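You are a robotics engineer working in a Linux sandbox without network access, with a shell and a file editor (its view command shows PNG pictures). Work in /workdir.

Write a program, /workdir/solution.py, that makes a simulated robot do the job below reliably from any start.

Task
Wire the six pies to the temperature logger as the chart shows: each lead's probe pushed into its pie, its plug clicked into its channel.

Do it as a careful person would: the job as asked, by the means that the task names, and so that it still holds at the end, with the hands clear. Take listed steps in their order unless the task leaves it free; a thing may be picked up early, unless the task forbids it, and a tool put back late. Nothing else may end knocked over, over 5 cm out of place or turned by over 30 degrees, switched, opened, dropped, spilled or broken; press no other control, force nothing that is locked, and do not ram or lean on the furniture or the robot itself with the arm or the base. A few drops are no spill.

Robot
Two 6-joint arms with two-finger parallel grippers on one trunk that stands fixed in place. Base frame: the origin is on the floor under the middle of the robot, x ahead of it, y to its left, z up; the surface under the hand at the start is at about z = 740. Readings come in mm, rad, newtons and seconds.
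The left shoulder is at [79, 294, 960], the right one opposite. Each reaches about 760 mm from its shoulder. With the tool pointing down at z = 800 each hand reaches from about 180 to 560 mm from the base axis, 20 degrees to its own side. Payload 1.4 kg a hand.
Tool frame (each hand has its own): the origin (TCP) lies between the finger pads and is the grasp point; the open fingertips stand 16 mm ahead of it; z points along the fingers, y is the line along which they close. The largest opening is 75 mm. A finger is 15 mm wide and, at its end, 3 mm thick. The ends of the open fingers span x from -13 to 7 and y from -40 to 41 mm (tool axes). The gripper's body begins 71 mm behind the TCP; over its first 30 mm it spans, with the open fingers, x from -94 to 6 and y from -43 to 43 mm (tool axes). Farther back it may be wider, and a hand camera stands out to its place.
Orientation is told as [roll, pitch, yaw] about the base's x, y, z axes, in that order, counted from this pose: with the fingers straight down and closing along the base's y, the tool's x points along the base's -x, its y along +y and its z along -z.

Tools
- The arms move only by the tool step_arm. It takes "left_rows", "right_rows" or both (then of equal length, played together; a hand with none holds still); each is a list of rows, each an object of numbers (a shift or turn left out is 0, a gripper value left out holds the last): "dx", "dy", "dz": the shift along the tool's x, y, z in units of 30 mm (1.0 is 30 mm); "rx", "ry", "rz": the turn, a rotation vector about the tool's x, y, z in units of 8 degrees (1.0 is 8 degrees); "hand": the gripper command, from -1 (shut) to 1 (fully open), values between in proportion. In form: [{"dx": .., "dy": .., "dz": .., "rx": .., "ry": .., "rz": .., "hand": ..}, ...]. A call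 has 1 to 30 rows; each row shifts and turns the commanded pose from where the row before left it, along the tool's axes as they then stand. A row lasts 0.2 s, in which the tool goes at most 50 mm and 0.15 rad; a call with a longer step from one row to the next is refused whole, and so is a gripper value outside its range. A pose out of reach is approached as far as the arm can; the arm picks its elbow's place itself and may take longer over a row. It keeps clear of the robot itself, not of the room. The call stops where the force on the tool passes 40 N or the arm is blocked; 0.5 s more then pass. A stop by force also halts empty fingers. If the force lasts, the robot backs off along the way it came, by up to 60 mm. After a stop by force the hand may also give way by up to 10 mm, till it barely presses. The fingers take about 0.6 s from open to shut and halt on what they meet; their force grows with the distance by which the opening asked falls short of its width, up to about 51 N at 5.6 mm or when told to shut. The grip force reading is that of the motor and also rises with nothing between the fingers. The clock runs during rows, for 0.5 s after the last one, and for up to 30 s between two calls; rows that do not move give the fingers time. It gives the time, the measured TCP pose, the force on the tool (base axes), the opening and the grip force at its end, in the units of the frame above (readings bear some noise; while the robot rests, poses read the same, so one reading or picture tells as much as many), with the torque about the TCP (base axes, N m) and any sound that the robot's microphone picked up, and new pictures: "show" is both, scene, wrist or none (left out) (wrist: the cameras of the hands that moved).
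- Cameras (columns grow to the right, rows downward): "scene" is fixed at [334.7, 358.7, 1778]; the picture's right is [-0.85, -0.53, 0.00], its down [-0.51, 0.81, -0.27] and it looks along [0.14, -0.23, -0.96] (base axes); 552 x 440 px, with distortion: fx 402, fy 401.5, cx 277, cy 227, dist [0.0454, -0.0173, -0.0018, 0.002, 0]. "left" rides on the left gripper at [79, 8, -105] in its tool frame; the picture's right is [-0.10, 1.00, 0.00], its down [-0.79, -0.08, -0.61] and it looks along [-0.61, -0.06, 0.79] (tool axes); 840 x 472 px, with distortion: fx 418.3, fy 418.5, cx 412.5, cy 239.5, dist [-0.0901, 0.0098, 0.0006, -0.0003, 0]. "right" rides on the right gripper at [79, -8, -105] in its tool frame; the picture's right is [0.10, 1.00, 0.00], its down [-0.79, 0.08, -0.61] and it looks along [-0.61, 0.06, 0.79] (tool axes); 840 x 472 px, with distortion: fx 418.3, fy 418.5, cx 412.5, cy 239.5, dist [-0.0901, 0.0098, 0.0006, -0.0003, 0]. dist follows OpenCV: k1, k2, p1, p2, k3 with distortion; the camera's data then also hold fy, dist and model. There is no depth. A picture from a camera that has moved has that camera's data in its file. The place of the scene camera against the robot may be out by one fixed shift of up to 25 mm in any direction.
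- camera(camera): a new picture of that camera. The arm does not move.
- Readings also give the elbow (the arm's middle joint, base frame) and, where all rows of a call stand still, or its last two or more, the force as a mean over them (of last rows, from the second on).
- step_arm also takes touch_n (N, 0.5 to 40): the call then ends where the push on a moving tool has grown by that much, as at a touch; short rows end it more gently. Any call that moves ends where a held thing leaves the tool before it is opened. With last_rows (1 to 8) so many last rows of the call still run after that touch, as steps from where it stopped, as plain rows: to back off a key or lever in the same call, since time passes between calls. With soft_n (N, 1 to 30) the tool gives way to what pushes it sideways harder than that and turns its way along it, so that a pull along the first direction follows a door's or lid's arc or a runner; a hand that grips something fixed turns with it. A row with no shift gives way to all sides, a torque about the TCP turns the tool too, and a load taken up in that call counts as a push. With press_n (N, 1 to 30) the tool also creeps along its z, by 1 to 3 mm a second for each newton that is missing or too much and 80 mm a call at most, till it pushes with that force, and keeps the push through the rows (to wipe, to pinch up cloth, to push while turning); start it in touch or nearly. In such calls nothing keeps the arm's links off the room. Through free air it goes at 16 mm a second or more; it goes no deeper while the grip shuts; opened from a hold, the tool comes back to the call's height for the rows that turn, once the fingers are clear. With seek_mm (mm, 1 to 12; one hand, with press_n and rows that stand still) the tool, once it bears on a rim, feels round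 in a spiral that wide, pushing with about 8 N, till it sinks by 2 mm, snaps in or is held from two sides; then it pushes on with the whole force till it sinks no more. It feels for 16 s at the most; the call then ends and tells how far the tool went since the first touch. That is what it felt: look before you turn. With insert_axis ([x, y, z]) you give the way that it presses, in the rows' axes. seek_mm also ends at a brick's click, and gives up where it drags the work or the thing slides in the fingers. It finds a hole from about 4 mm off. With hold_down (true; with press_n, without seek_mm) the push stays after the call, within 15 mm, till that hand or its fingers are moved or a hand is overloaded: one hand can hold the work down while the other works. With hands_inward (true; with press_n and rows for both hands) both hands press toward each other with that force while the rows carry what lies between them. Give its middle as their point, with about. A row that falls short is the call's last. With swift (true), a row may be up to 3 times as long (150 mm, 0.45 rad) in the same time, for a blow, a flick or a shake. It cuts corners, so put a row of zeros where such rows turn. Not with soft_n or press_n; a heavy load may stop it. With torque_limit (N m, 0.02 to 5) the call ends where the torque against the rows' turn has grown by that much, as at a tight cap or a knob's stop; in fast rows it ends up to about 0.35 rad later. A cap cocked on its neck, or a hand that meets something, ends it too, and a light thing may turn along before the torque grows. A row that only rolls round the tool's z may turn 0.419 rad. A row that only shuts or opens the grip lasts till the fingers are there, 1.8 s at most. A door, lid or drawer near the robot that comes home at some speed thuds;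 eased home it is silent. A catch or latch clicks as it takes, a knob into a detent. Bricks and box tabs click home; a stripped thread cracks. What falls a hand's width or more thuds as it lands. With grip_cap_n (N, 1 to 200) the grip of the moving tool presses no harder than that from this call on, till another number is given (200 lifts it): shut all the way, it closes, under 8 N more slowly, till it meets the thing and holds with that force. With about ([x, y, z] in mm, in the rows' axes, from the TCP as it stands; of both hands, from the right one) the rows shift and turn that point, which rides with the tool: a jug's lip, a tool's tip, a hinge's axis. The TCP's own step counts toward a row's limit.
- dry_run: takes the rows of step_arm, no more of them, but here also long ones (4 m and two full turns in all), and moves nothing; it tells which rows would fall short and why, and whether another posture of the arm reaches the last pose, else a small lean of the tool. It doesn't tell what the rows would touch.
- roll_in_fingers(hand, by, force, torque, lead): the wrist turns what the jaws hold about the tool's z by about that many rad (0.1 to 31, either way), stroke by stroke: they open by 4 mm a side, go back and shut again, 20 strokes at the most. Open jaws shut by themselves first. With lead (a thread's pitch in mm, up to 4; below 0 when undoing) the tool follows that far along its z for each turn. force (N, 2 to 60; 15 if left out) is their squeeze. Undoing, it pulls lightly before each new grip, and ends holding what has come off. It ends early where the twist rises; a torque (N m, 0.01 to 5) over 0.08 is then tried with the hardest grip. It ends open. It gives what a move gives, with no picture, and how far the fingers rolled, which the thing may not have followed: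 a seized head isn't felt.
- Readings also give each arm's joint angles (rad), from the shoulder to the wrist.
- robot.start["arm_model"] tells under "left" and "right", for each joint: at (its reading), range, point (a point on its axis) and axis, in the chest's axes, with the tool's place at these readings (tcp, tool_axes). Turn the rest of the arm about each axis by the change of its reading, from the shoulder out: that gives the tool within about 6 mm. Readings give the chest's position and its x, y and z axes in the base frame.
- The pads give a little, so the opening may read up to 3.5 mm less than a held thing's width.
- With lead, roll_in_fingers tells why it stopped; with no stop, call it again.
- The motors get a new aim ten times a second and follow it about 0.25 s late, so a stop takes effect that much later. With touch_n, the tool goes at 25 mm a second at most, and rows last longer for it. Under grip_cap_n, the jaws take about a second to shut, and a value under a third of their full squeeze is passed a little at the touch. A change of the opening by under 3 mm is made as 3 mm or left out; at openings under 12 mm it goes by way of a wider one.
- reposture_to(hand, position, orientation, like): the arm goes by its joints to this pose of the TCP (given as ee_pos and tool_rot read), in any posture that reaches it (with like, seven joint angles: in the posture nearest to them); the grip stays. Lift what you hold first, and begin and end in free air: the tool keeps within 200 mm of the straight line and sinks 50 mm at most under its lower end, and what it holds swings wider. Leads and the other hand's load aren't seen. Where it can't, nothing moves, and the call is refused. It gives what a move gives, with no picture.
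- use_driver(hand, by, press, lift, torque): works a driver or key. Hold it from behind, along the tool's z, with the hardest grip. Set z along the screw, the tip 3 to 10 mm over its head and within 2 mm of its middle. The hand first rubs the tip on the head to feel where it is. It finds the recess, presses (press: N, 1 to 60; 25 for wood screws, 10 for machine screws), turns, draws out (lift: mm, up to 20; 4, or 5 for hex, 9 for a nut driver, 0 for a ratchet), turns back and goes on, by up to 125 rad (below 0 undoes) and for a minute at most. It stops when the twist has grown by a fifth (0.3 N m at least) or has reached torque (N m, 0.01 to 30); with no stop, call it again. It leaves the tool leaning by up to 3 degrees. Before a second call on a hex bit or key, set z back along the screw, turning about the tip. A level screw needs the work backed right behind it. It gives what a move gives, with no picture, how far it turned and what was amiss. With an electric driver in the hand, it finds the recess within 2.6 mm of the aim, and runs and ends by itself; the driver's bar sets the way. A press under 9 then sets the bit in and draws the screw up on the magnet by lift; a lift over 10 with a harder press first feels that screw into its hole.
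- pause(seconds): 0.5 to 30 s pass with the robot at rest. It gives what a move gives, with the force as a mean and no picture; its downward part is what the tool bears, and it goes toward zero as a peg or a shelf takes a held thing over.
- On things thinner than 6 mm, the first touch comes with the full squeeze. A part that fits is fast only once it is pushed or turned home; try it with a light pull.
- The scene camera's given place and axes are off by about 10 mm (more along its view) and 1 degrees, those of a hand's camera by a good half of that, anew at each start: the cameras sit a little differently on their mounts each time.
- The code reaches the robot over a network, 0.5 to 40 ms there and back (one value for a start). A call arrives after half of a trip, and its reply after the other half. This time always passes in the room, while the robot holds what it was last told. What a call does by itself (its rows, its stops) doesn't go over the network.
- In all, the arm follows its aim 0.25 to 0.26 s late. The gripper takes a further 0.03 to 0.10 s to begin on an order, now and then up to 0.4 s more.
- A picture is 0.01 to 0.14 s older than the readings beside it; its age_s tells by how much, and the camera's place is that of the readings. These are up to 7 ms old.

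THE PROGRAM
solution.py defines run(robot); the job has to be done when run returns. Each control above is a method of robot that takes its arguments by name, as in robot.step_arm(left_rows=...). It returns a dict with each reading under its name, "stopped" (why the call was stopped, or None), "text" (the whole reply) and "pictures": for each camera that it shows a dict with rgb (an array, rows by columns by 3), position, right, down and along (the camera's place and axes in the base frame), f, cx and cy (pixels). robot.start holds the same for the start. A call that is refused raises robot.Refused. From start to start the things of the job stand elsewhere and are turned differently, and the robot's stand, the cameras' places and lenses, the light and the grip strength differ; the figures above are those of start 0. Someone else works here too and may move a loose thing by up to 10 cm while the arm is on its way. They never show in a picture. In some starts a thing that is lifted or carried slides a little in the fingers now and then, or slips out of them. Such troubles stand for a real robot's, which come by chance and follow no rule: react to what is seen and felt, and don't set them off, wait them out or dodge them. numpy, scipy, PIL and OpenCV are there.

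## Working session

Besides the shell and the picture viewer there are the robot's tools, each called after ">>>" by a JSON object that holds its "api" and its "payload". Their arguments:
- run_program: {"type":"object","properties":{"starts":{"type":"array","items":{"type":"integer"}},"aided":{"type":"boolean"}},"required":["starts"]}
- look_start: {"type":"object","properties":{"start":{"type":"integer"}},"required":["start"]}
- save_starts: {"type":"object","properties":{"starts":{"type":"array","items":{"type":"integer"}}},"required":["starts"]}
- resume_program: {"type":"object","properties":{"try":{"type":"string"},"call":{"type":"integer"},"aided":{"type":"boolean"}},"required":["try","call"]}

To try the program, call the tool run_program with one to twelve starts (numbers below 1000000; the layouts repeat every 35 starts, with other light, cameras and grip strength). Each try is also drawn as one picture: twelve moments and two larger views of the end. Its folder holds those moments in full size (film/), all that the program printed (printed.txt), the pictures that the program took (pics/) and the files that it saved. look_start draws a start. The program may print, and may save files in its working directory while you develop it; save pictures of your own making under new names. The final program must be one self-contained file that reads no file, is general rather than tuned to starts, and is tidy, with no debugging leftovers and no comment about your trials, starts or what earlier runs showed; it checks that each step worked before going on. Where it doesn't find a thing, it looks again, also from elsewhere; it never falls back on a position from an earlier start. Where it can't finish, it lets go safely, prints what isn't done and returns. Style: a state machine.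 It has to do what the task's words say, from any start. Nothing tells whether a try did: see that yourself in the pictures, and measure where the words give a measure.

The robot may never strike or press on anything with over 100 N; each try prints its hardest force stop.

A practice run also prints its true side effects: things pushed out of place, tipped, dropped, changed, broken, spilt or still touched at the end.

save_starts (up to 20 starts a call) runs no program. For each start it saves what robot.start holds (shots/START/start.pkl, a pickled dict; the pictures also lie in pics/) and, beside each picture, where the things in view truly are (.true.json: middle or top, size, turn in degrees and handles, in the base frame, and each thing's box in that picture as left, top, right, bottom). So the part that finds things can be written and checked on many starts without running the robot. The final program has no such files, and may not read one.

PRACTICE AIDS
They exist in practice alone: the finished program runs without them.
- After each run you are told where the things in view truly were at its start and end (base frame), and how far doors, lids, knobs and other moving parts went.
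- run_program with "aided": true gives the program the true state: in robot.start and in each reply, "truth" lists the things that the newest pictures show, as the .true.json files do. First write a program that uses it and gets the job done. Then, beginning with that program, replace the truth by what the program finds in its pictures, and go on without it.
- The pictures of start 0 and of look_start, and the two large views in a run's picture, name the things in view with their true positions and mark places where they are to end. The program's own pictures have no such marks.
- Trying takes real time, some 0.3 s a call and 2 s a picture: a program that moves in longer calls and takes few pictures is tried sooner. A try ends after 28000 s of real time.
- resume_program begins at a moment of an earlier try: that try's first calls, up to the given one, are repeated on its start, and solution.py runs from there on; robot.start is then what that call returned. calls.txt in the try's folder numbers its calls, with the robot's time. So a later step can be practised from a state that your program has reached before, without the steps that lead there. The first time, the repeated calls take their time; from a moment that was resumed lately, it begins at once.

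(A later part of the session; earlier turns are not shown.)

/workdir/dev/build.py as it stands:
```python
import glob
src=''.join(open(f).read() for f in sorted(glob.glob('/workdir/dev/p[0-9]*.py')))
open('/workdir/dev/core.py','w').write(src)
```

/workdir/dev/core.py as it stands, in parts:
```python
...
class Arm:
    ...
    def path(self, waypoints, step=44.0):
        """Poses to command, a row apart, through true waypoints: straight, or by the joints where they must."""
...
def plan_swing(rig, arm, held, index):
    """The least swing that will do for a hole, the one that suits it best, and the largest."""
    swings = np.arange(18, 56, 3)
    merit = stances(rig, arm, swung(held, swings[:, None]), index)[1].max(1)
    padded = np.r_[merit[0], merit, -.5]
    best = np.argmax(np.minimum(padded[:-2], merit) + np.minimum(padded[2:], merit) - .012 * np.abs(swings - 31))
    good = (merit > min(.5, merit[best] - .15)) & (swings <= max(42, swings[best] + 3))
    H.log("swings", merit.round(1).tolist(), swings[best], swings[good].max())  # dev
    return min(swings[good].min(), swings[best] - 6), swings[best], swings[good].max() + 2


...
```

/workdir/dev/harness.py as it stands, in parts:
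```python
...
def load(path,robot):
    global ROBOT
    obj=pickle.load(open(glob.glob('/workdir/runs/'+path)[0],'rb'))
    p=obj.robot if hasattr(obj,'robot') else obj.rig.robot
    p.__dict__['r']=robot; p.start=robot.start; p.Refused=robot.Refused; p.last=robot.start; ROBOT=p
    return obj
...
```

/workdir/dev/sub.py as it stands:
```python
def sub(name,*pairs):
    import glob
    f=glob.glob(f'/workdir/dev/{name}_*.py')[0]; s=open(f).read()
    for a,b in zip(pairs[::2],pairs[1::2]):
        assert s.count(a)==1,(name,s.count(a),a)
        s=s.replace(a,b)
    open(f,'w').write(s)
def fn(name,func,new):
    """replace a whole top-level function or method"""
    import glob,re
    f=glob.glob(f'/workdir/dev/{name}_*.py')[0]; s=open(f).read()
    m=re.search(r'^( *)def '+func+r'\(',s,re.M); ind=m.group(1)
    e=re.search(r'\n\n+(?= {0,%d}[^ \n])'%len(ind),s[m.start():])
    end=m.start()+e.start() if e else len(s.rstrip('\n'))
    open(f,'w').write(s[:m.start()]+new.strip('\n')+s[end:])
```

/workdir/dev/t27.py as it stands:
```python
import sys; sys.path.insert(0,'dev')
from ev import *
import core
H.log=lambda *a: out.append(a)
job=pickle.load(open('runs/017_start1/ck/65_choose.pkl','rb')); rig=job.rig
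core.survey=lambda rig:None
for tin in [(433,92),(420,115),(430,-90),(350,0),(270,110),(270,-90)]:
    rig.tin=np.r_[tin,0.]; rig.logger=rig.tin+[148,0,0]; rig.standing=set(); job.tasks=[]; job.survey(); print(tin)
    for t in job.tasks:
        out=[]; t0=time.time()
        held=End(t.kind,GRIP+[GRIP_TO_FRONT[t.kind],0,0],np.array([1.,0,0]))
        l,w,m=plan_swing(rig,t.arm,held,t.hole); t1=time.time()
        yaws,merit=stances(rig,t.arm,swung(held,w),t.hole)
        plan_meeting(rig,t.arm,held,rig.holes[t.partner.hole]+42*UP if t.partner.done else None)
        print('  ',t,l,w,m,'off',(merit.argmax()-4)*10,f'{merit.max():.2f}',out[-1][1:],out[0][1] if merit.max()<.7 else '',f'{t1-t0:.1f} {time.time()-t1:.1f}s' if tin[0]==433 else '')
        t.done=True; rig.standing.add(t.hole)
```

```bash
cd /workdir; sed -e 's/for tin in \[.*\]:/for tin in [(270,110),(270,-90),(285,0),(300,0)]:/' -e 's/merit.max()<.7/w<28/' dev/t27.py > dev/t32.py; python3 dev/t32.py | grep -E "^\(|\] *$" | cut -c1-200; python3 - <<'E'
import json,glob
for f in sorted(glob.glob('/workdir/shots/*/pics/*scene.true.json')):
    d=json.load(open(f)); d=d if isinstance(d,list) else d.get('things',d)
    print(f.split('/')[3],[(t['name'][:5],[round(x) for x in t.get('centre',t.get('top',[0]))[:2]]) for t in d if 'tin' in t['name'] or 'tray' in t['name']],end='; ')
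E
```

```text
(270, 110)
   the white probe 12 18 44 off -10 0.95 (array([ 30., 190.,  35.,  20.]), 'room 0.21') [1.0, 0.9, 0.7, 0.5, 0.5, 0.5, 0.6, 0.6, 0.6, 0.6, 0.6, 0.6, 0.5] 
   the green probe 12 18 26 off 10 0.95 (array([ 30., 190.,  35.,  20.]), 'room 0.27') [1.0, 0.9, 0.7, 0.4, 0.3, 0.2, 0.1, 0.1, 0.0, -0.1, -0.1, -0.3, -0.4] 
   the red probe 12 18 29 off -10 0.95 (array([ 30., 190.,  35.,  20.]), 'room 0.27') [1.0, 0.9, 0.7, 0.5, 0.4, 0.2, 0.1, -0.1, -0.2, -0.4, -0.5, -0.7, -0.9] 
(270, -90)
   the green probe 12 18 23 off 40 0.77 (array([ 30., 190.,  35.,  20.]), 'room 0.23') [0.8, 0.6, 0.4, 0.2, 0.1, 0.1, 0.2, 0.2, 0.2, 0.2, 0.2, 0.2, 0.2] 
   the red probe 12 18 26 off 30 0.85 (array([ 30., 190.,  35.,  20.]), 'room 0.23') [0.8, 0.8, 0.6, 0.3, 0.1, 0.1, 0.2, 0.2, 0.2, 0.1, 0.1, 0.1, 0.0] 
   the white probe 12 18 26 off -30 0.82 (array([ 30., 190.,  35.,  20.]), 'room 0.21') [0.8, 0.8, 0.6, 0.2, -0.3, -0.4, -0.5, -0.6, -0.8, -0.9, -1.0, -1.2, -1.3] 
(285, 0)
   the green probe 18 24 44 off 0 1.00 (array([ 30., 190.,  35.,  20.]), 'room 0.31') [1.0, 1.0, 1.0, 1.0, 0.9, 0.9, 0.8, 0.8, 0.8, 0.8, 0.8, 0.8, 0.8] 
   the red probe 15 21 44 off 0 1.00 (array([ 30., 190.,  35.,  20.]), 'room 0.31') [1.0, 1.0, 1.0, 1.0, 1.0, 0.9, 0.9, 0.8, 0.8, 0.8, 0.8, 0.7, 0.6] 
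   the white probe 18 24 44 off 0 1.00 (array([ 30., 190.,  35.,  20.]), 'room 0.26') [1.0, 1.0, 1.0, 1.0, 0.9, 0.8, 0.8, 0.8, 0.8, 0.8, 0.7, 0.7, 0.6] 
(300, 0)
   the green probe 18 27 44 off 0 1.00 (array([-10., 190.,  35.,  20.]), 'room 0.21') [1.0, 1.0, 1.0, 1.0, 1.0, 1.0, 1.0, 1.0, 1.0, 0.9, 0.9, 0.9, 0.9] 
   the red probe 18 24 44 off 0 1.00 (array([-10., 190.,  35.,  20.]), 'room 0.21') [1.0, 1.0, 1.0, 1.0, 1.0, 1.0, 0.9, 0.9, 0.9, 0.9, 0.9, 0.9, 0.8] 
   the white probe 18 27 44 off 0 1.00 (array([-10., 190.,  25.,  20.]), 'room 0.21') [1.0, 1.0, 1.0, 1.0, 1.0, 1.0, 1.0, 0.9, 0.9, 0.9, 0.9, 0.8, 0.8] 
0 []; 1 []; 10 []; 11 []; 12 []; 13 []; 14 []; 15 []; 16 []; 17 []; 18 []; 19 []; 2 []; 20 []; 21 []; 22 []; 23 []; 24 []; 25 []; 26 []; 27 []; 28 []; 29 []; 3 []; 30 []; 31 []; 32 []; 33 []; 34 []; 35 []; 36 []; 37 []; 38 []; 39 []; 4 []; 5 []; 6 []; 7 []; 8 []; 9 []; 
```

```bash
cd /workdir; python3 - <<'E'
import sys; sys.path.insert(0,'/workdir/dev')
from sub import *
sub('p7','np.arange(18, 56, 3)','np.arange(24, 56, 3)')
E
python3 dev/build.py; cat > solution.py <<'E'
import sys; sys.path.insert(0,'/workdir/dev')
from core import *
import harness as H
H.STOP=lambda job: job.state=='choose' and sum(t.failures for t in job.tasks)>=3
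E
```

```text
(no output)
```

>>> {"api": "run_program", "payload": {"starts": [0,1,2,3,5,8], "aided": true}}

```text
start 0: the program ran to its end; ended at 457 s after 437 calls; force stops 2, the hardest at 90 N; side effects: none; picture: runs/024_start0/film.png
truly, at the start (base frame, mm): red lead middle [533.0, 528.0, 743.0]; red probe middle [405.0, 489.0, 746.0], turned -65.0 degrees; red plug middle [426.0, 457.0, 746.0], turned -65.0 degrees; blue lead middle [609.0, 323.0, 743.0]; blue probe middle [493.0, 390.0, 746.0], turned -112.0 degrees; blue plug middle [485.0, 353.0, 746.0], turned -112.0 degrees; green lead middle [584.0, 233.0, 743.0]; green probe middle [461.0, 288.0, 746.0], turned -106.0 degrees; green plug middle [457.0, 250.0, 746.0], turned -106.0 degrees; black lead middle [498.0, -160.0, 743.0]; black probe middle [372.0, -112.0, 746.0], turned -103.0 degrees; black plug middle [370.0, -151.0, 746.0], turned -103.0 degrees; white lead middle [580.0, -225.0, 743.0]; white probe middle [445.0, -223.0, 746.0], turned -83.0 degrees; white plug middle [456.0, -260.0, 746.0], turned -83.0 degrees; purple lead middle [537.0, -385.0, 743.0]
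truly, at the end (base frame, mm): red lead middle [533.0, 528.0, 743.0]; red probe middle [405.0, 489.0, 746.0], turned -65.0 degrees; red plug middle [426.0, 457.0, 746.0], turned -65.0 degrees; blue lead middle [609.0, 323.0, 743.0]; blue probe middle [493.0, 390.0, 746.0], turned -112.0 degrees; blue plug middle [485.0, 353.0, 746.0], turned -112.0 degrees; green lead middle [583.0, 234.0, 743.0]; green probe middle [461.0, 288.0, 746.0], turned -106.0 degrees; green plug middle [456.0, 251.0, 746.0], turned -106.0 degrees; black lead middle [484.0, -92.0, 816.0]; black probe middle [460.0, 73.0, 798.0], turned -41.0 degrees; black plug middle [424.0, -288.0, 802.0], turned -35.0 degrees; white lead middle [437.0, -130.0, 843.0]; white probe middle [365.0, 6.0, 798.0], turned -69.0 degrees; white plug middle [414.0, -281.0, 807.0], turned -33.0 degrees; purple lead middle [468.0, -350.0, 781.0]
hover: the hand has no room over the hole
push: the black plug does not snap in
recover: the right arm has not followed its commands
push: the purple plug does not snap in
recover: the right arm has not followed its commands
not done: the black plug
not done: the purple plug
not done: the purple probe
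not done: the green plug
not done: the green probe
not done: the blue probe
not done: the blue plug
not done: the red probe
not done: the red plug

start 1: the program ran to its end; ended at 369 s after 363 calls; force stops 2, the hardest at 114 N; side effects: none; picture: runs/024_start1/film.png
truly, at the start (base frame, mm): red lead middle [410.0, 470.0, 743.0]; red probe middle [275.0, 465.0, 746.0], turned -80.0 degrees; red plug middle [288.0, 429.0, 746.0], turned -80.0 degrees; blue lead middle [503.0, 339.0, 744.0]; blue probe middle [375.0, 387.0, 746.0], turned -102.0 degrees; blue plug middle [378.0, 345.0, 746.0], turned -106.0 degrees; green lead middle [436.0, 317.0, 743.0]; green probe middle [303.0, 304.0, 746.0], turned -76.0 degrees; green plug middle [317.0, 269.0, 746.0], turned -76.0 degrees; black lead middle [473.0, -164.0, 743.0]; black probe middle [342.0, -135.0, 746.0], turned -94.0 degrees; black plug middle [345.0, -173.0, 746.0], turned -94.0 degrees; white lead middle [365.0, -208.0, 743.0]; white probe middle [238.0, -164.0, 746.0], turned -101.0 degrees; white plug middle [237.0, -203.0, 746.0], turned -101.0 degrees; purple lead middle [431.0, -257.0, 744.0]
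truly, at the end (base frame, mm): red lead middle [410.0, 470.0, 743.0]; red probe middle [275.0, 465.0, 746.0], turned -80.0 degrees; red plug middle [288.0, 429.0, 746.0], turned -80.0 degrees; blue lead middle [503.0, 339.0, 744.0]; blue probe middle [375.0, 387.0, 746.0], turned -102.0 degrees; blue plug middle [378.0, 345.0, 746.0], turned -106.0 degrees; green lead middle [436.0, 317.0, 743.0]; green probe middle [303.0, 304.0, 746.0], turned -76.0 degrees; green plug middle [317.0, 269.0, 746.0], turned -76.0 degrees; black lead middle [436.0, 150.0, 820.0]; black probe middle [369.0, 57.0, 798.0], turned -56.0 degrees; black plug middle [472.0, 124.0, 807.0], turned -50.0 degrees; white lead middle [345.0, -63.0, 780.0]; white probe middle [283.0, -21.0, 798.0], turned -53.0 degrees; white plug middle [237.0, -181.0, 746.0], turned -47.0 degrees; purple lead middle [431.0, -257.0, 743.0]
hover: the hand has no room over the hole
pick: the fingers did not close on the white plug alone
pick: the fingers did not close on the white plug alone
not done: the white plug
not done: the purple plug
not done: the purple probe
not done: the green plug
not done: the green probe
not done: the blue probe
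not done: the blue plug
not done: the red probe
not done: the red plug

start 2: the program ran to its end; ended at 699 s after 656 calls; force stops 4, the hardest at 106 N; side effects: lg tin was pushed out of place; picture: runs/024_start2/film.png
truly, at the start (base frame, mm): red lead middle [527.0, 357.0, 744.0]; red probe middle [400.0, 395.0, 746.0], turned -97.0 degrees; red plug middle [398.0, 360.0, 746.0], turned -98.0 degrees; blue lead middle [461.0, 359.0, 743.0]; blue probe middle [343.0, 296.0, 746.0], turned -54.0 degrees; blue plug middle [370.0, 269.0, 746.0], turned -54.0 degrees; green lead middle [406.0, 145.0, 743.0]; green probe middle [290.0, 212.0, 746.0], turned -112.0 degrees; green plug middle [281.0, 175.0, 746.0], turned -112.0 degrees; black lead middle [411.0, -266.0, 743.0]; black probe middle [282.0, -230.0, 746.0], turned -97.0 degrees; black plug middle [283.0, -269.0, 746.0], turned -97.0 degrees; white lead middle [420.0, -354.0, 743.0]; white probe middle [289.0, -326.0, 746.0], turned -94.0 degrees; white plug middle [292.0, -364.0, 746.0], turned -94.0 degrees; purple lead middle [522.0, -450.0, 743.0]
truly, at the end (base frame, mm): red lead middle [291.0, -180.0, 838.0]; red probe middle [225.0, -266.0, 798.0], turned -27.0 degrees; red plug middle [335.0, -139.0, 807.0], turned -44.0 degrees; blue lead middle [348.0, -170.0, 834.0]; blue probe middle [250.0, -188.0, 798.0], turned -48.0 degrees; blue plug middle [403.0, -160.0, 807.0], turned -15.0 degrees; green lead middle [336.0, -245.0, 846.0]; green probe middle [304.0, -291.0, 798.0], turned 142.0 degrees; green plug middle [266.0, -119.0, 807.0], turned 40.0 degrees; black lead middle [392.0, -190.0, 826.0]; black probe middle [328.0, -213.0, 798.0],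 turned 12.0 degrees; black plug middle [429.0, -317.0, 749.0], turned 89.0 degrees; white lead middle [419.0, -359.0, 743.0]; white probe middle [290.0, -327.0, 746.0], turned -106.0 degrees; white plug middle [292.0, -364.0, 746.0], turned -94.0 degrees; purple lead middle [522.0, -450.0, 743.0]
push: the green plug does not snap in
push: the red plug does not snap in
approach: the black plug lies where the hand cannot take it
not done: the black plug
not done: the white probe
not done: the white plug
not done: the purple plug
not done: the purple probe

start 3: the program ran to its end; ended at 449 s after 432 calls; force stops 2, the hardest at 87 N; side effects: none; picture: runs/024_start3/film.png
truly, at the start (base frame, mm): red lead middle [463.0, 359.0, 743.0]; red probe middle [332.0, 412.0, 746.0], turned -104.0 degrees; red plug middle [342.0, 370.0, 746.0], turned -108.0 degrees; blue lead middle [519.0, 331.0, 744.0]; blue probe middle [382.0, 302.0, 746.0], turned -75.0 degrees; blue plug middle [423.0, 250.0, 746.0], turned -63.0 degrees; green lead middle [434.0, 129.0, 743.0]; green probe middle [308.0, 166.0, 746.0], turned -104.0 degrees; green plug middle [305.0, 128.0, 746.0], turned -104.0 degrees; black lead middle [551.0, -160.0, 743.0]; black probe middle [426.0, -209.0, 746.0], turned -60.0 degrees; black plug middle [451.0, -239.0, 746.0], turned -60.0 degrees; white lead middle [404.0, -294.0, 743.0]; white probe middle [270.0, -289.0, 746.0], turned -84.0 degrees; white plug middle [280.0, -326.0, 746.0], turned -84.0 degrees; purple lead middle [438.0, -464.0, 743.0]
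truly, at the end (base frame, mm): red lead middle [403.0, 379.0, 759.0]; red probe middle [300.0, 402.0, 746.0], turned 21.0 degrees; red plug middle [301.0, 329.0, 746.0], turned -69.0 degrees; blue lead middle [387.0, 15.0, 835.0]; blue probe middle [295.0, 142.0, 798.0], turned -98.0 degrees; blue plug middle [465.0, -86.0, 807.0], turned -91.0 degrees; green lead middle [478.0, 137.0, 783.0]; green probe middle [339.0, 185.0, 747.0], turned -144.0 degrees; green plug middle [472.0, 58.0, 807.0], turned -105.0 degrees; black lead middle [551.0, -160.0, 743.0]; black probe middle [426.0, -209.0, 746.0], turned -60.0 degrees; black plug middle [451.0, -239.0, 746.0], turned -60.0 degrees; white lead middle [404.0, -294.0, 743.0]; white probe middle [270.0, -289.0, 746.0], turned -84.0 degrees; white plug middle [280.0, -326.0, 746.0], turned -84.0 degrees; purple lead middle [438.0, -464.0, 743.0]
push: the green probe does not snap in
hover: the hand has no room over the hole
push: the red probe does not snap in
not done: the green probe
not done: the red probe
not done: the red plug
not done: the black probe
not done: the black plug
not done: the white probe
not done: the white plug
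not done: the purple plug
not done: the purple probe

start 5: the program ran to its end; ended at 293 s after 285 calls; force stops 0; side effects: none; picture: runs/024_start5/film.png
truly, at the start (base frame, mm): red lead middle [557.0, 320.0, 743.0]; red probe middle [450.0, 402.0, 746.0], turned -119.0 degrees; red plug middle [437.0, 365.0, 746.0], turned -119.0 degrees; blue lead middle [498.0, 238.0, 743.0]; blue probe middle [380.0, 301.0, 746.0], turned -110.0 degrees; blue plug middle [373.0, 264.0, 746.0], turned -110.0 degrees; green lead middle [440.0, 161.0, 743.0]; green probe middle [309.0, 191.0, 746.0], turned -94.0 degrees; green plug middle [312.0, 152.0, 746.0], turned -94.0 degrees; black lead middle [576.0, -204.0, 743.0]; black probe middle [442.0, -206.0, 746.0], turned -81.0 degrees; black plug middle [454.0, -243.0, 746.0], turned -81.0 degrees; white lead middle [571.0, -337.0, 743.0]; white probe middle [443.0, -298.0, 746.0], turned -98.0 degrees; white plug middle [443.0, -336.0, 746.0], turned -98.0 degrees; purple lead middle [514.0, -440.0, 743.0]
truly, at the end (base frame, mm): red lead middle [557.0, 320.0, 743.0]; red probe middle [450.0, 402.0, 746.0], turned -119.0 degrees; red plug middle [437.0, 365.0, 746.0], turned -119.0 degrees; blue lead middle [498.0, 238.0, 743.0]; green lead middle [351.0, 177.0, 785.0]; green probe middle [325.0, 200.0, 746.0], turned 111.0 degrees; black lead middle [576.0, -204.0, 743.0]; black probe middle [442.0, -206.0, 746.0], turned -81.0 degrees; black plug middle [454.0, -243.0, 746.0], turned -81.0 degrees; white lead middle [571.0, -337.0, 743.0]; white probe middle [443.0, -298.0, 746.0], turned -98.0 degrees; white plug middle [443.0, -336.0, 746.0], turned -98.0 degrees; purple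 lead middle [514.0, -440.0, 743.0]; purple probe middle [381.0, -434.0, 746.0], turned -84.0 degrees; purple plug middle [390.0, -471.0, 746.0], turned -84.0 degrees; pie tin middle [272.0, 67.0, 766.0], turned -117.0 degrees
push: the green plug does not snap in
recover: the left arm has not followed its commands
push: the green plug does not snap in
push: the green probe does not snap in
not done: the green plug
not done: the green probe
not done: the blue probe
not done: the blue plug
not done: the red probe
not done: the red plug
not done: the black probe
not done: the black plug
not done: the white probe
not done: the white plug
not done: the purple plug
not done: the purple probe

start 8: the program ran to its end; ended at 185 s after 186 calls; force stops 1, the hardest at 60 N; side effects: none; picture: runs/024_start8/film.png
truly, at the start (base frame, mm): red lead middle [516.0, 541.0, 743.0]; red probe middle [382.0, 555.0, 746.0], turned -88.0 degrees; red plug middle [390.0, 517.0, 746.0], turned -88.0 degrees; blue lead middle [413.0, 394.0, 744.0]; blue probe middle [282.0, 396.0, 746.0], turned 85.0 degrees; blue plug middle [296.0, 354.0, 746.0], turned 108.0 degrees; green lead middle [418.0, 320.0, 743.0]; green probe middle [288.0, 296.0, 746.0], turned -74.0 degrees; green plug middle [300.0, 270.0, 746.0], turned -75.0 degrees; black lead middle [528.0, -141.0, 743.0]; black probe middle [399.0, -105.0, 746.0], turned -97.0 degrees; black plug middle [400.0, -144.0, 746.0], turned -97.0 degrees; white lead middle [490.0, -244.0, 743.0]; white probe middle [361.0, -207.0, 746.0], turned -97.0 degrees; white plug middle [362.0, -246.0, 746.0], turned -98.0 degrees; purple lead middle [471.0, -331.0, 743.0]
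truly, at the end (base frame, mm): red lead middle [516.0, 541.0, 743.0]; red probe middle [382.0, 555.0, 746.0], turned -88.0 degrees; red plug middle [390.0, 517.0, 746.0], turned -88.0 degrees; blue lead middle [413.0, 394.0, 744.0]; blue probe middle [282.0, 396.0, 746.0], turned 85.0 degrees; blue plug middle [296.0, 354.0, 746.0], turned 108.0 degrees; green lead middle [418.0, 320.0, 743.0]; green probe middle [288.0, 296.0, 746.0], turned -74.0 degrees; green plug middle [300.0, 270.0, 746.0], turned -75.0 degrees; black lead middle [423.0, 79.0, 785.0]; black probe middle [366.0, 59.0, 798.0], turned -55.0 degrees; black plug middle [403.0, -71.0, 746.0], turned -16.0 degrees; white lead middle [490.0, -244.0, 743.0]; white probe middle [361.0, -207.0, 746.0], turned -97.0 degrees; white plug middle [362.0, -246.0, 746.0], turned -98.0 degrees; purple lead middle [471.0, -331.0, 743.0]
release: stopped in row 5 (right hand): the force on the tool passed its limit at 60 N (the readings are from after the stop); the commanded pose is now the measured one
seek: the black plug is not found
seek: the black plug is not found
not done: the black plug
not done: the white probe
not done: the white plug
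not done: the purple plug
not done: the purple probe
not done: the green plug
not done: the green probe
not done: the blue probe
not done: the blue plug
not done: the red probe
not done: the red plug
```

```bash
cd /workdir; for s in 0 1 2 3 5 8; do echo == $s; grep -E "RESYNC|TROUBLE|MOVED|in step|STATE choose" runs/024_start$s/log.txt | sed -e 's/(the readings.*measured one//' -e 's/stopped in//' -e 's/the force on the tool passed its limit at//' | cut -c1-150; done
```

```text
== 0
[63 59] STATE choose cpu6
[130 129] RESYNC right None [23.1 22.2 41.9]
[131 130] RESYNC right None [39.  35.  42.4]
[134 134] RESYNC right  row 1 (right hand):  67 N  [-7.4 -5.5 -9.7]
[137 136] STATE choose cpu10 [468.0, 78.0, 798.0] 0
[173 174] TROUBLE the hand has no room over the hole
[193 196] in step right [ 0.3 -0.1  0.5]
[198 201] STATE choose cpu13 [419.0, -139.0, 747.0] 85
[240 247] RESYNC right None [17.  15.5 39.6]
[241 249] RESYNC right None [39.7 32.6 78.2]
[242 251] RESYNC right  row 5 (right hand): the arm was blocked; the commanded pose is now the measured one [ 53.3  47.3 103. ]
[244 253] TROUBLE the black plug does not snap in
[250 260] RESYNC right None [ -1.5   5.1 114.1]
[251 261] TROUBLE the right arm has not followed its commands
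[256 266] in step right [-0.4 -0.9  0.2]
[258 268] MOVED tin [-3.7  0.1  1.3] [0, 2, 3, 4, 5]
[260 269] MOVED logger [-21.6 -35.5   3.5] [0, 1, 3, 4, 5]
[261 271] STATE choose cpu17 [422.0, -97.0, 751.0] 68
[314 328] RESYNC right None [33.7 30.8 40.6]
[315 329] RESYNC right None [42.3 38.1 40. ]
[319 334] RESYNC right None [-71.  -64.7 -49.4]
[321 335] STATE choose cpu21 [379.0, 2.0, 798.0] 0
[362 379] RESYNC right None [36.  22.8 61.4]
[363 381] RESYNC right None [41.3 25.3 60.6]
[366 384] RESYNC right  row 1 (right hand):  90 N  [-3.  -0.4 -3.8]
[369 386] STATE choose cpu24 [550.0, 17.0, 807.0] 0
[417 435] RESYNC right None [33.7 16.  48. ]
[418 436] RESYNC right None [46.9 23.  60.4]
[420 438] TROUBLE the purple plug does not snap in
[425 443] RESYNC right None [-22.3  -2.4 -96. ]
[426 445] RESYNC right None [-16.   42.5 102.1]
[427 446] RESYNC right  row 1 (right hand): the held thing left the tool; the commanded pose is now the measured one [-11.8  -1.7  26.4]
[427 446] TROUBLE the right arm has not followed its commands
[431 450] in step right [ 1.3 -1.1 -0.2]
[433 452] MOVED tin [-6.4 -1.2 -5.9] [0, 2, 3, 4]
[436 456] STATE choose cpu29
== 1
[65 64] STATE choose cpu5
[119 119] RESYNC right None [30.6 31.6 39.3]
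[123 124] RESYNC right None [-24.3 -28.2 -30. ]
[125 125] STATE choose cpu8 [369.0, 57.0, 798.0] 0
[156 159] TROUBLE the hand has no room over the hole
[176 182] in step right [-0.1  0.1  0.4]
[181 187] STATE choose cpu11 [335.0, -150.0, 746.0] 90
[234 241] RESYNC right None [32.6 32.7 58.3]
[235 243] RESYNC right None [38.  39.4 70.3]
[238 246] RESYNC right  row 1 (right hand):  85 N  [-2.  -0.8 -2.6]
[241 248] STATE choose cpu14 [472.0, 124.0, 807.0] 1
[286 300] RESYNC right None [20.4 28.1 34.8]
[287 301] RESYNC right None [33.8 40.6 24.7]
[290 304] RESYNC right  row 2 (right hand):  114 N  [-22.6 -28.  -23.8]
[293 307] STATE choose cpu18 [283.0, -21.0, 798.0] 0
[315 324] TROUBLE the fingers did not close on the white plug alone
[322 331] in step right [ 1.3  0.3 -0.6]
[327 336] STATE choose cpu21 [236.0, -181.0, 746.0] 90
[351 356] TROUBLE the fingers did not close on the white plug alone
[362 368] STATE choose cpu24 [237.0, -181.0, 746.0] 90
== 2
[68 68] STATE choose cpu5
[117 120] RESYNC left None [ 35.7 -24.6  38.5]
[120 124] TROUBLE the green plug does not snap in
[125 128] RESYNC left None [-25.5  15.7 -40.8]
[141 148] in step left [-1.1 -0.1  0.5]
[145 151] MOVED logger [-12.8   8.    6.8] [0, 1, 2, 3, 4, 5]
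[146 153] STATE choose cpu9 [280.0, 194.0, 747.0] 83
[196 204] RESYNC left None [ 39.5 -26.2  38.9]
[201 209] RESYNC left  row 1 (left hand):  40 N  [ -8.4   5.3 -11. ]
[204 212] STATE choose cpu12 [389.0, 64.0, 807.0] 1
[255 265] STATE choose cpu15 [237.0, -30.0, 798.0] 0
[299 312] RESYNC left None [ 37.7 -35.2  30.4]
[300 313] RESYNC left None [ 50.5 -42.7  37.8]
[304 318] RESYNC left  row 1 (left hand):  106 N  [-10.8  11.3  -9.4]
[307 320] STATE choose cpu18 [313.0, 57.0, 798.0] 0
[338 354] RESYNC left None [ -6.8  10.1 -16.2]
[346 362] RESYNC left None [ 33.3 -34.6  48.5]
[347 363] RESYNC left None [ 39.4 -39.7  58.2]
[350 366] RESYNC left  row 1 (left hand):  72 N  [-0.1  1.8 -1.4]
[353 369] STATE choose cpu20 [410.0, -78.0, 807.0] 1
[409 428] STATE choose cpu23 [231.0, 51.0, 798.0] 0
[450 473] RESYNC left None [ 26.2 -21.7  37.5]
[452 475] RESYNC left None [ 41.5 -35.9  48.7]
[453 477] RESYNC left  row 5 (left hand): the arm was blocked; the commanded pose is now the measured one [ 60.5 -56.3  67.9]
[455 480] TROUBLE the red plug does not snap in
[476 504] in step left [-0.1 -0.4  0.6]
[480 508] MOVED logger [-15.5  19.1  -3.2] [5]
[481 510] STATE choose cpu27 [310.0, 201.0, 746.0] 90
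[563 593] RESYNC left None [ 35.8 -32.7  42.6]
[564 594] RESYNC left None [ 42.3 -33.6  46.6]
[567 597] RESYNC left  row 2 (left hand):  74 N  [-0.4  1.1 -1.8]
[570 600] STATE choose cpu31 [386.0, 12.0, 807.0] 1
[572 603] in step left [-0.2 -0.4  0. ]
[620 654] RESYNC right None [31.1 33.1 23.7]
[625 661] RESYNC right None [-15.8 -14.8 -15.9]
[627 662] STATE choose cpu34 [319.0, -24.0, 798.0] 0
[628 664] RESYNC right None [-8.2 29.  -2.1]
[630 668] RESYNC right None [-36.2 -42.   -5.2]
[632 669] RESYNC right None [-21.5  19.7  -6.9]
[634 672] RESYNC right None [ 28.3  29.4 -11.2]
[636 675] RESYNC right None [ 28.8 -52.7  22.5]
[643 685] TROUBLE the black plug lies where the hand cannot take it
[650 692] in step right [ 1.  -0.2 -0.5]
[655 699] STATE choose cpu39 [429.0, -317.0, 749.0] 72
== 3
[62 60] STATE choose cpu5
[104 101] RESYNC left None [ 38.5 -26.1  46.4]
[105 103] RESYNC left None [ 45.4 -28.1  51.1]
[106 105] RESYNC left  row 5 (left hand): the arm was blocked; the commanded pose is now the measured one [ 70.3 -44.9  74. ]
[112 111] STATE choose cpu8 [472.0, 57.0, 807.0] 1
[157 156] RESYNC left None [ 16.1 -40.1  36.9]
[158 158] RESYNC left None [ 31.7 -59.7  47.1]
[160 159] TROUBLE the green probe does not snap in
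[165 164] RESYNC left None [-30.1  51.4 -57.5]
[181 183] in step left [0.2 0.1 0.5]
[183 185] MOVED tin [-97.9 -11.4 -30.3] [0, 1, 3]
[186 189] STATE choose cpu11 [346.0, 189.0, 746.0] 85
[224 227] TROUBLE the hand has no room over the hole
[245 251] MOVED tin [41.6 69.5  0.1] [0, 1, 2, 3, 4]
[248 256] STATE choose cpu14 [339.0, 185.0, 746.0] 84
[291 301] RESYNC left None [ 37.1 -33.2  35.3]
[292 302] RESYNC left None [ 44.1 -40.9  34.3]
[295 305] RESYNC left  row 1 (left hand):  87 N  [-30.2  25.5 -20. ]
[298 308] STATE choose cpu17 [340.0, 76.0, 798.0] 0
[340 351] RESYNC left None [ 28.9 -33.4  52.1]
[341 353] RESYNC left None [ 36.2 -37.2  59.2]
[344 356] RESYNC left  row 1 (left hand):  48 N  [ 0.1 -0.7  3. ]
[347 358] STATE choose cpu20 [465.0, -86.0, 807.0] 1
[355 365] RESYNC left None [-11.1  12.   13.5]
[401 415] RESYNC left None [ 37.2 -37.   22.8]
[402 416] RESYNC left None [ 44.5 -45.6  36.3]
[405 419] TROUBLE the red probe does not snap in
[410 423] RESYNC left None [-19.9  13.  -17.8]
[411 426] RESYNC left None [-7.9 17.4 12.2]
[415 431] RESYNC left  row 3 (left hand): the held thing left the tool; the commanded pose is now the measured one [-2.7  0.7  0.3]
[426 442] in step left [-1.   1.4  0.4]
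[428 444] MOVED tin [-26.8  44.6  18.8] [1, 2, 3, 4, 5]
[431 448] STATE choose cpu23 [300.0, 402.0, 746.0] 90
== 5
[63 61] STATE choose cpu6
[115 110] RESYNC left None [ 42.7 -23.5  50.7]
[116 111] RESYNC left None [ 47.2 -26.   57.9]
[118 113] TROUBLE the green plug does not snap in
[123 117] RESYNC left None [ -14.2    4.6 -103.2]
[124 119] RESYNC left None [-17.    5.2 137. ]
[125 120] TROUBLE the left arm has not followed its commands
[129 124] in step left [0.  0.9 1.2]
[131 126] MOVED tin [-18.1   4.8  12.8] [0, 1, 2, 3, 4, 5]
[133 127] MOVED logger [-44.8  54.9  10.1] [0, 1, 2, 3, 4, 5]
[134 130] STATE choose cpu10 [342.0, 236.0, 746.0] 90
[178 174] RESYNC left None [ 40.  -20.9  39.7]
[181 178] TROUBLE the green plug does not snap in
[186 182] RESYNC left None [-24.2  11.4 -45.2]
[202 201] in step left [-1.4  0.1  0.4]
[204 203] MOVED tin [-2.7  0.1  3.1] [0, 1, 2, 3, 4, 5]
[206 204] MOVED logger [-5.8  4.3  2. ] [3, 4, 5]
[207 206] STATE choose cpu13 [329.0, 240.0, 747.0] 84
[254 254] RESYNC left None [ 20.  -29.2  33.2]
[255 256] RESYNC left None [ 28.3 -42.5  36.3]
[256 257] RESYNC left None [ 38.6 -57.2  55.5]
[258 258] TROUBLE the green probe does not snap in
[262 261] RESYNC left None [-22.6  30.9 -39.8]
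[263 262] RESYNC left None [-36.9  51.6 -49.2]
[279 286] in step left [-0.3  0.8  0.5]
[281 288] MOVED tin [-141.3  -85.9  -23.8] [0]
[284 292] STATE choose cpu17 [325.0, 200.0, 746.0] 90
== 8
[67 65] STATE choose cpu5
[109 108] RESYNC right None [24.9 31.6 37.9]
[110 109] RESYNC right None [33.6 42.6 50.8]
[114 114] RESYNC right  row 5 (right hand):  60 N  [ -8.   -8.4 -54.4]
[114 114] TROUBLE  row 5 (right hand):  60 N 
[121 121] in step right [ 0.3  0.4 -0. ]
[126 126] STATE choose cpu8 [366.0, 59.0, 798.0] 0
[141 142] RESYNC right None [ 27.  -90.8  17.7]
[146 146] TROUBLE the black plug is not found
[152 152] in step right [-0.6 -0.1 -1. ]
[157 157] STATE choose cpu13 [403.0, -71.0, 746.0] 90
[175 174] TROUBLE the black plug is not found
[185 184] STATE choose cpu17 [403.0, -71.0, 746.0] 90
```

View /workdir/runs/024_start2/film.png

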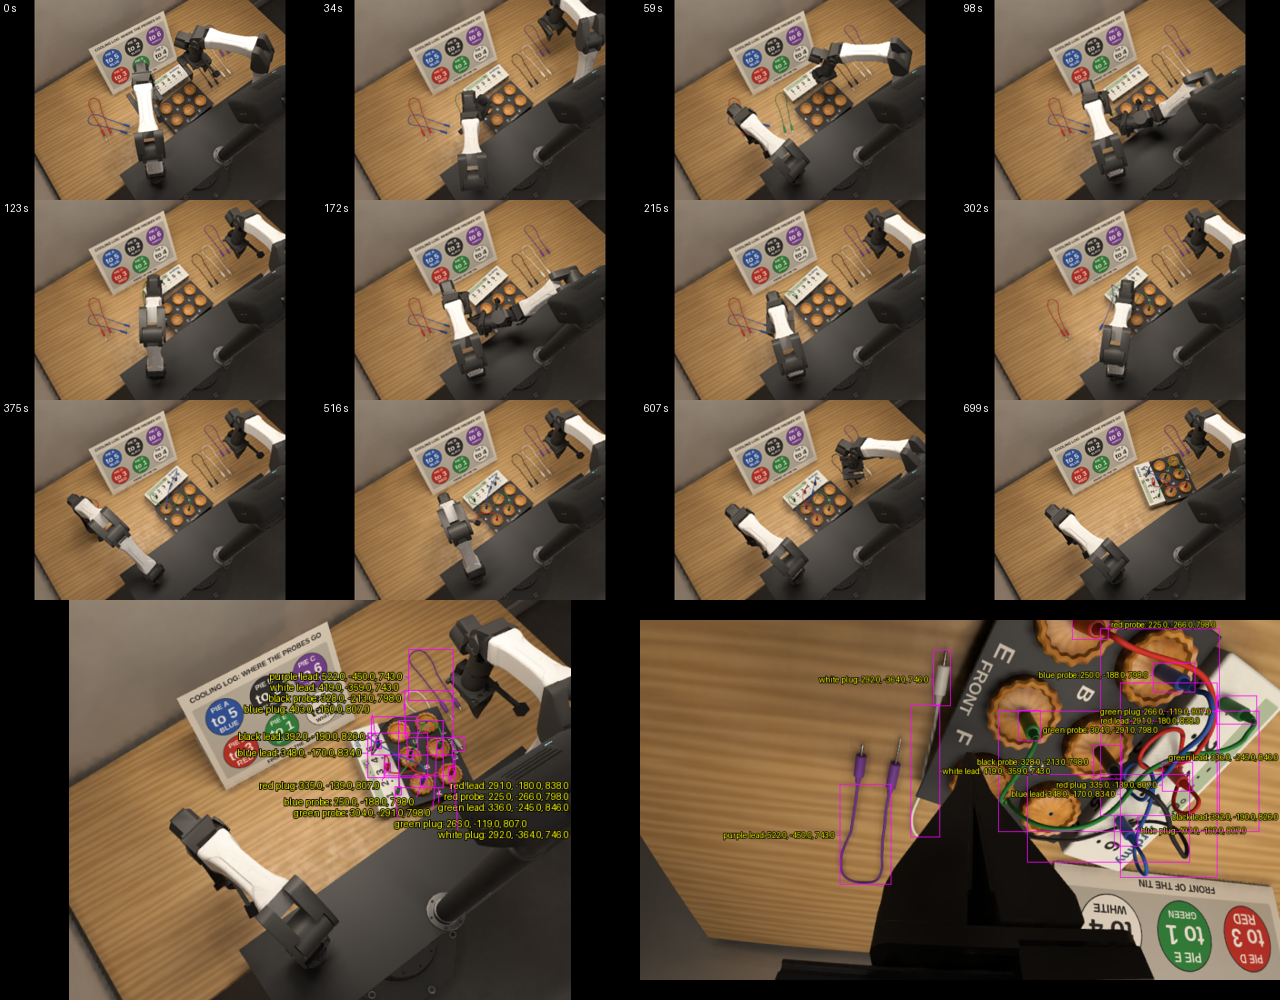

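```bash
cd /workdir; L(){ awk -v a=$2 -v b=$3 '{n=substr($1,2)+0} n>=a&&n<=b' runs/$1/log.txt | grep -v "${4:-nudge}" | cut -c1-170; }; L 024_start1 125 157; L 024_start3 200 224; L 024_start1 300 316
```

```text
[125 125] STATE choose cpu8 [369.0, 57.0, 798.0] 0
[125 125] STATE black_plug_seek cpu8
[127 127] ends black | plug [ 355.5 -101.8  745.9] 66 q0.84 s1.01 l0.32 f1.00 True
[129 130] ends black | plug [ 355.6 -101.6  745.9] 66 q0.87 s1.28 l0.77 f1.00 True
[129 130] STATE black_plug_approach cpu9 [362.0, -116.0, 746.0] 90
[129 130] grasp plan [24.  0.] gap 9 room 0.60 cost 10
[132 132] level q0.82 pitched 6 q0.84
[132 132] refit [2.5 0.3 0. ] 65.4 q0.82 seen1.00
[132 132] STATE black_plug_pick cpu9
[132 132] landing [18.5 18.5] [11. 11.]
[134 134] level q0.78 pitched 13 q0.57
[134 134] refit [-0.5  1.   0. ] 65.6 q0.78 seen1.00
[138 137] level q0.78 pitched 4 q0.71
[138 137] refit [ 0.2  0.9 -0.3] 65.8 q0.78 seen1.00
[138 137] at table [-0.9  0.2  2.7] table 739.7 lifted 0.0
[139 138] gripped 10.4
[141 139] in hand [ 0.8 -0.2 11.8] swing 113.3 skew 1.2 farther -1.6 q0.55 seen0.78 w10.4 needle 1.00
[141 139] STATE black_plug_swing cpu10
[141 139] swings [-3.4, -1.6, 1.0, 1.0, 1.0, 1.0, 1.0, 1.0, 1.0, 1.0, 0.7] 33 42
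[141 139] meeting [-10. 190.  35.  20.] room 0.25
[144 145] watch [ 0.7 -0.3  8.4] swing 114.2 q0.67 seen1.00 w10.4
[148 150] watch [ 0.  -0.3  6.9] swing 86.1 q0.64 seen1.00 w11.5
[148 150] aim 79 lead 7.0 lever 3.6 slid [-0.7 -0.1 -1.5] [ 0.4 -0.6 -0.7] 4.9
[150 151] watch [-1.1 -0.5  7.7] swing 59.1 q0.66 seen1.00 w11.2
[150 151] aim 51 lead 8.8 lever 5.0 slid [-1.8 -0.2 -0.7] [-0.4 -0.3  1. ] 4.5
[152 152] watch [-0.6 -0.4  3.2] swing 28.7 q0.78 seen1.00 w11.2
[152 152] aim 38 lead 10.8 lever 9.3 slid [-1.3 -0.2 -5.2] [-1.1 -0.3  0.8] 4.5
[155 155] watch [ 0.6 -0.7  3.1] swing 28.7 q0.64 seen1.00 w10.4
[156 159] STATE black_plug_hover cpu11
[156 159] stance yaw 58 merit -0.51
[156 159] stance yaw 38 merit -0.52
[156 159] stance yaw 48 merit -0.71
[156 159] stance yaw 68 merit -1.27
[156 159] stance yaw 28 merit -1.31
[156 159] stance yaw 18 merit -2.29
[156 159] stance yaw 78 merit -2.31
[156 159] stance yaw 88 merit -3.33
[156 159] stance yaw 8 merit -3.43
[156 159] TROUBLE the hand has no room over the hole
[156 159] STATE black_plug_recover cpu11 [312.0, -123.0, 916.0] 22
[202 201] refit [-0.7 -1.6  0.2] -58.4 q0.90 seen0.94
[202 201] at table [-1.3 -2.1  0. ] table 740.9 lifted 0.0
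[203 202] gripped 10.5
[205 204] in hand [-2.3 -0.1 10.1] swing 88.7 skew 0.1 farther 1.6 q0.75 seen0.80 w10.5 needle 1.00
[205 204] STATE green_probe_swing cpu12
[205 204] swings [-2.9, -3.0, -3.0, -3.1, -3.0, -3.0, -3.0, -3.0, -3.0, -2.9, -2.9] 24 42
[205 204] meeting [ 30. 190.  25.  30.] room 0.06
[208 210] watch [-6.4  0.   6.8] swing 87.5 q0.92 seen1.00 w10.3
[212 214] watch [-6.9 -0.6  4.6] swing 56.2 q0.92 seen1.00 w11.4
[212 214] aim 52 lead 7.0 lever 6.8 slid [-0.6 -0.7 -2.2] [-0.3  0.6  1.5] 5.9
[214 216] watch [-8.3 -0.8  5.7] swing 48.0 q0.89 seen1.00 w11.4
[214 216] aim 31 lead 8.2 lever 7.0 slid [-1.9 -0.8 -1.1] [-1.2  0.1 -0.5] 6.1
[216 217] watch [-8.6 -1.4  6.2] swing 38.3 q0.87 seen1.00 w11.4
[216 217] aim 29 lead 13.5 lever 6.8 slid [-2.3 -1.4 -0.6] [-0.6  1.6 -1. ] 5.9
[218 218] watch [-9.6 -1.7  6. ] swing 30.2 q0.81 seen1.00 w11.4
[218 218] aim 25 lead 16.6 lever 7.0 slid [-3.2 -1.8 -0.8] [-0.1  3.  -0.3] 6.0
[220 219] watch [-9.5 -1.9  6.6] swing 23.5 q0.88 seen1.00 w11.4
[220 219] aim 24 lead 18.2 lever 6.7 slid [-3.2 -1.9 -0.2] [-1.   1.6 -1. ] 6.4
[223 222] watch [-6.3 -1.8  4.7] swing 23.7 q0.71 seen1.00 w10.5
[224 227] STATE green_probe_hover cpu13
[224 227] stance yaw -30 merit -2.86
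[224 227] stance yaw -40 merit -3.13
[224 227] stance yaw -110 merit -3.21
[224 227] stance yaw -50 merit -3.33
[224 227] stance yaw -100 merit -3.40
[224 227] stance yaw -60 merit -3.45
[224 227] stance yaw -70 merit -3.50
[224 227] stance yaw -90 merit -3.52
[224 227] stance yaw -80 merit -3.56
[224 227] TROUBLE the hand has no room over the hole
[224 227] STATE green_probe_recover cpu13 [262.0, 134.0, 907.0] 21
[301 313] ends white | plug [ 237.9 -171.3  745.9] 44 q0.51 s0.93 l0.69 f1.00 True
[303 315] ends white | plug [ 239.  -170.2  745.9] 42 q0.53 s0.92 l0.63 f1.00 True
[303 315] STATE white_plug_approach cpu20 [237.0, -183.0, 746.0] 90
[303 315] grasp plan [0. 0.] gap 22 room 0.13 cost 0
[306 317] level q0.78 pitched 1 q0.78
[306 317] refit [-2.4 -1.7  0. ] 44.7 q0.78 seen1.00
[306 317] STATE white_plug_pick cpu20
[306 317] landing [ 7.5 18.5] [ 4.5 13.5]
[308 318] level q0.71 pitched 5 q0.71
[308 318] refit [-0.2  0.   0. ] 43.7 q0.71 seen0.90
[312 321] level q0.53 pitched 24 q0.58
[312 321] refit [-0.1  1.   7.3] 40.6 q0.58 seen0.78
[312 321] at table [ -0.4   0.9 -12.1] table 739.8 lifted 12.1
[315 324] gripped 0.0
[315 324] TROUBLE the fingers did not close on the white plug alone
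[315 324] STATE white_plug_recover cpu20 [236.0, -181.0, 746.0] 90
```

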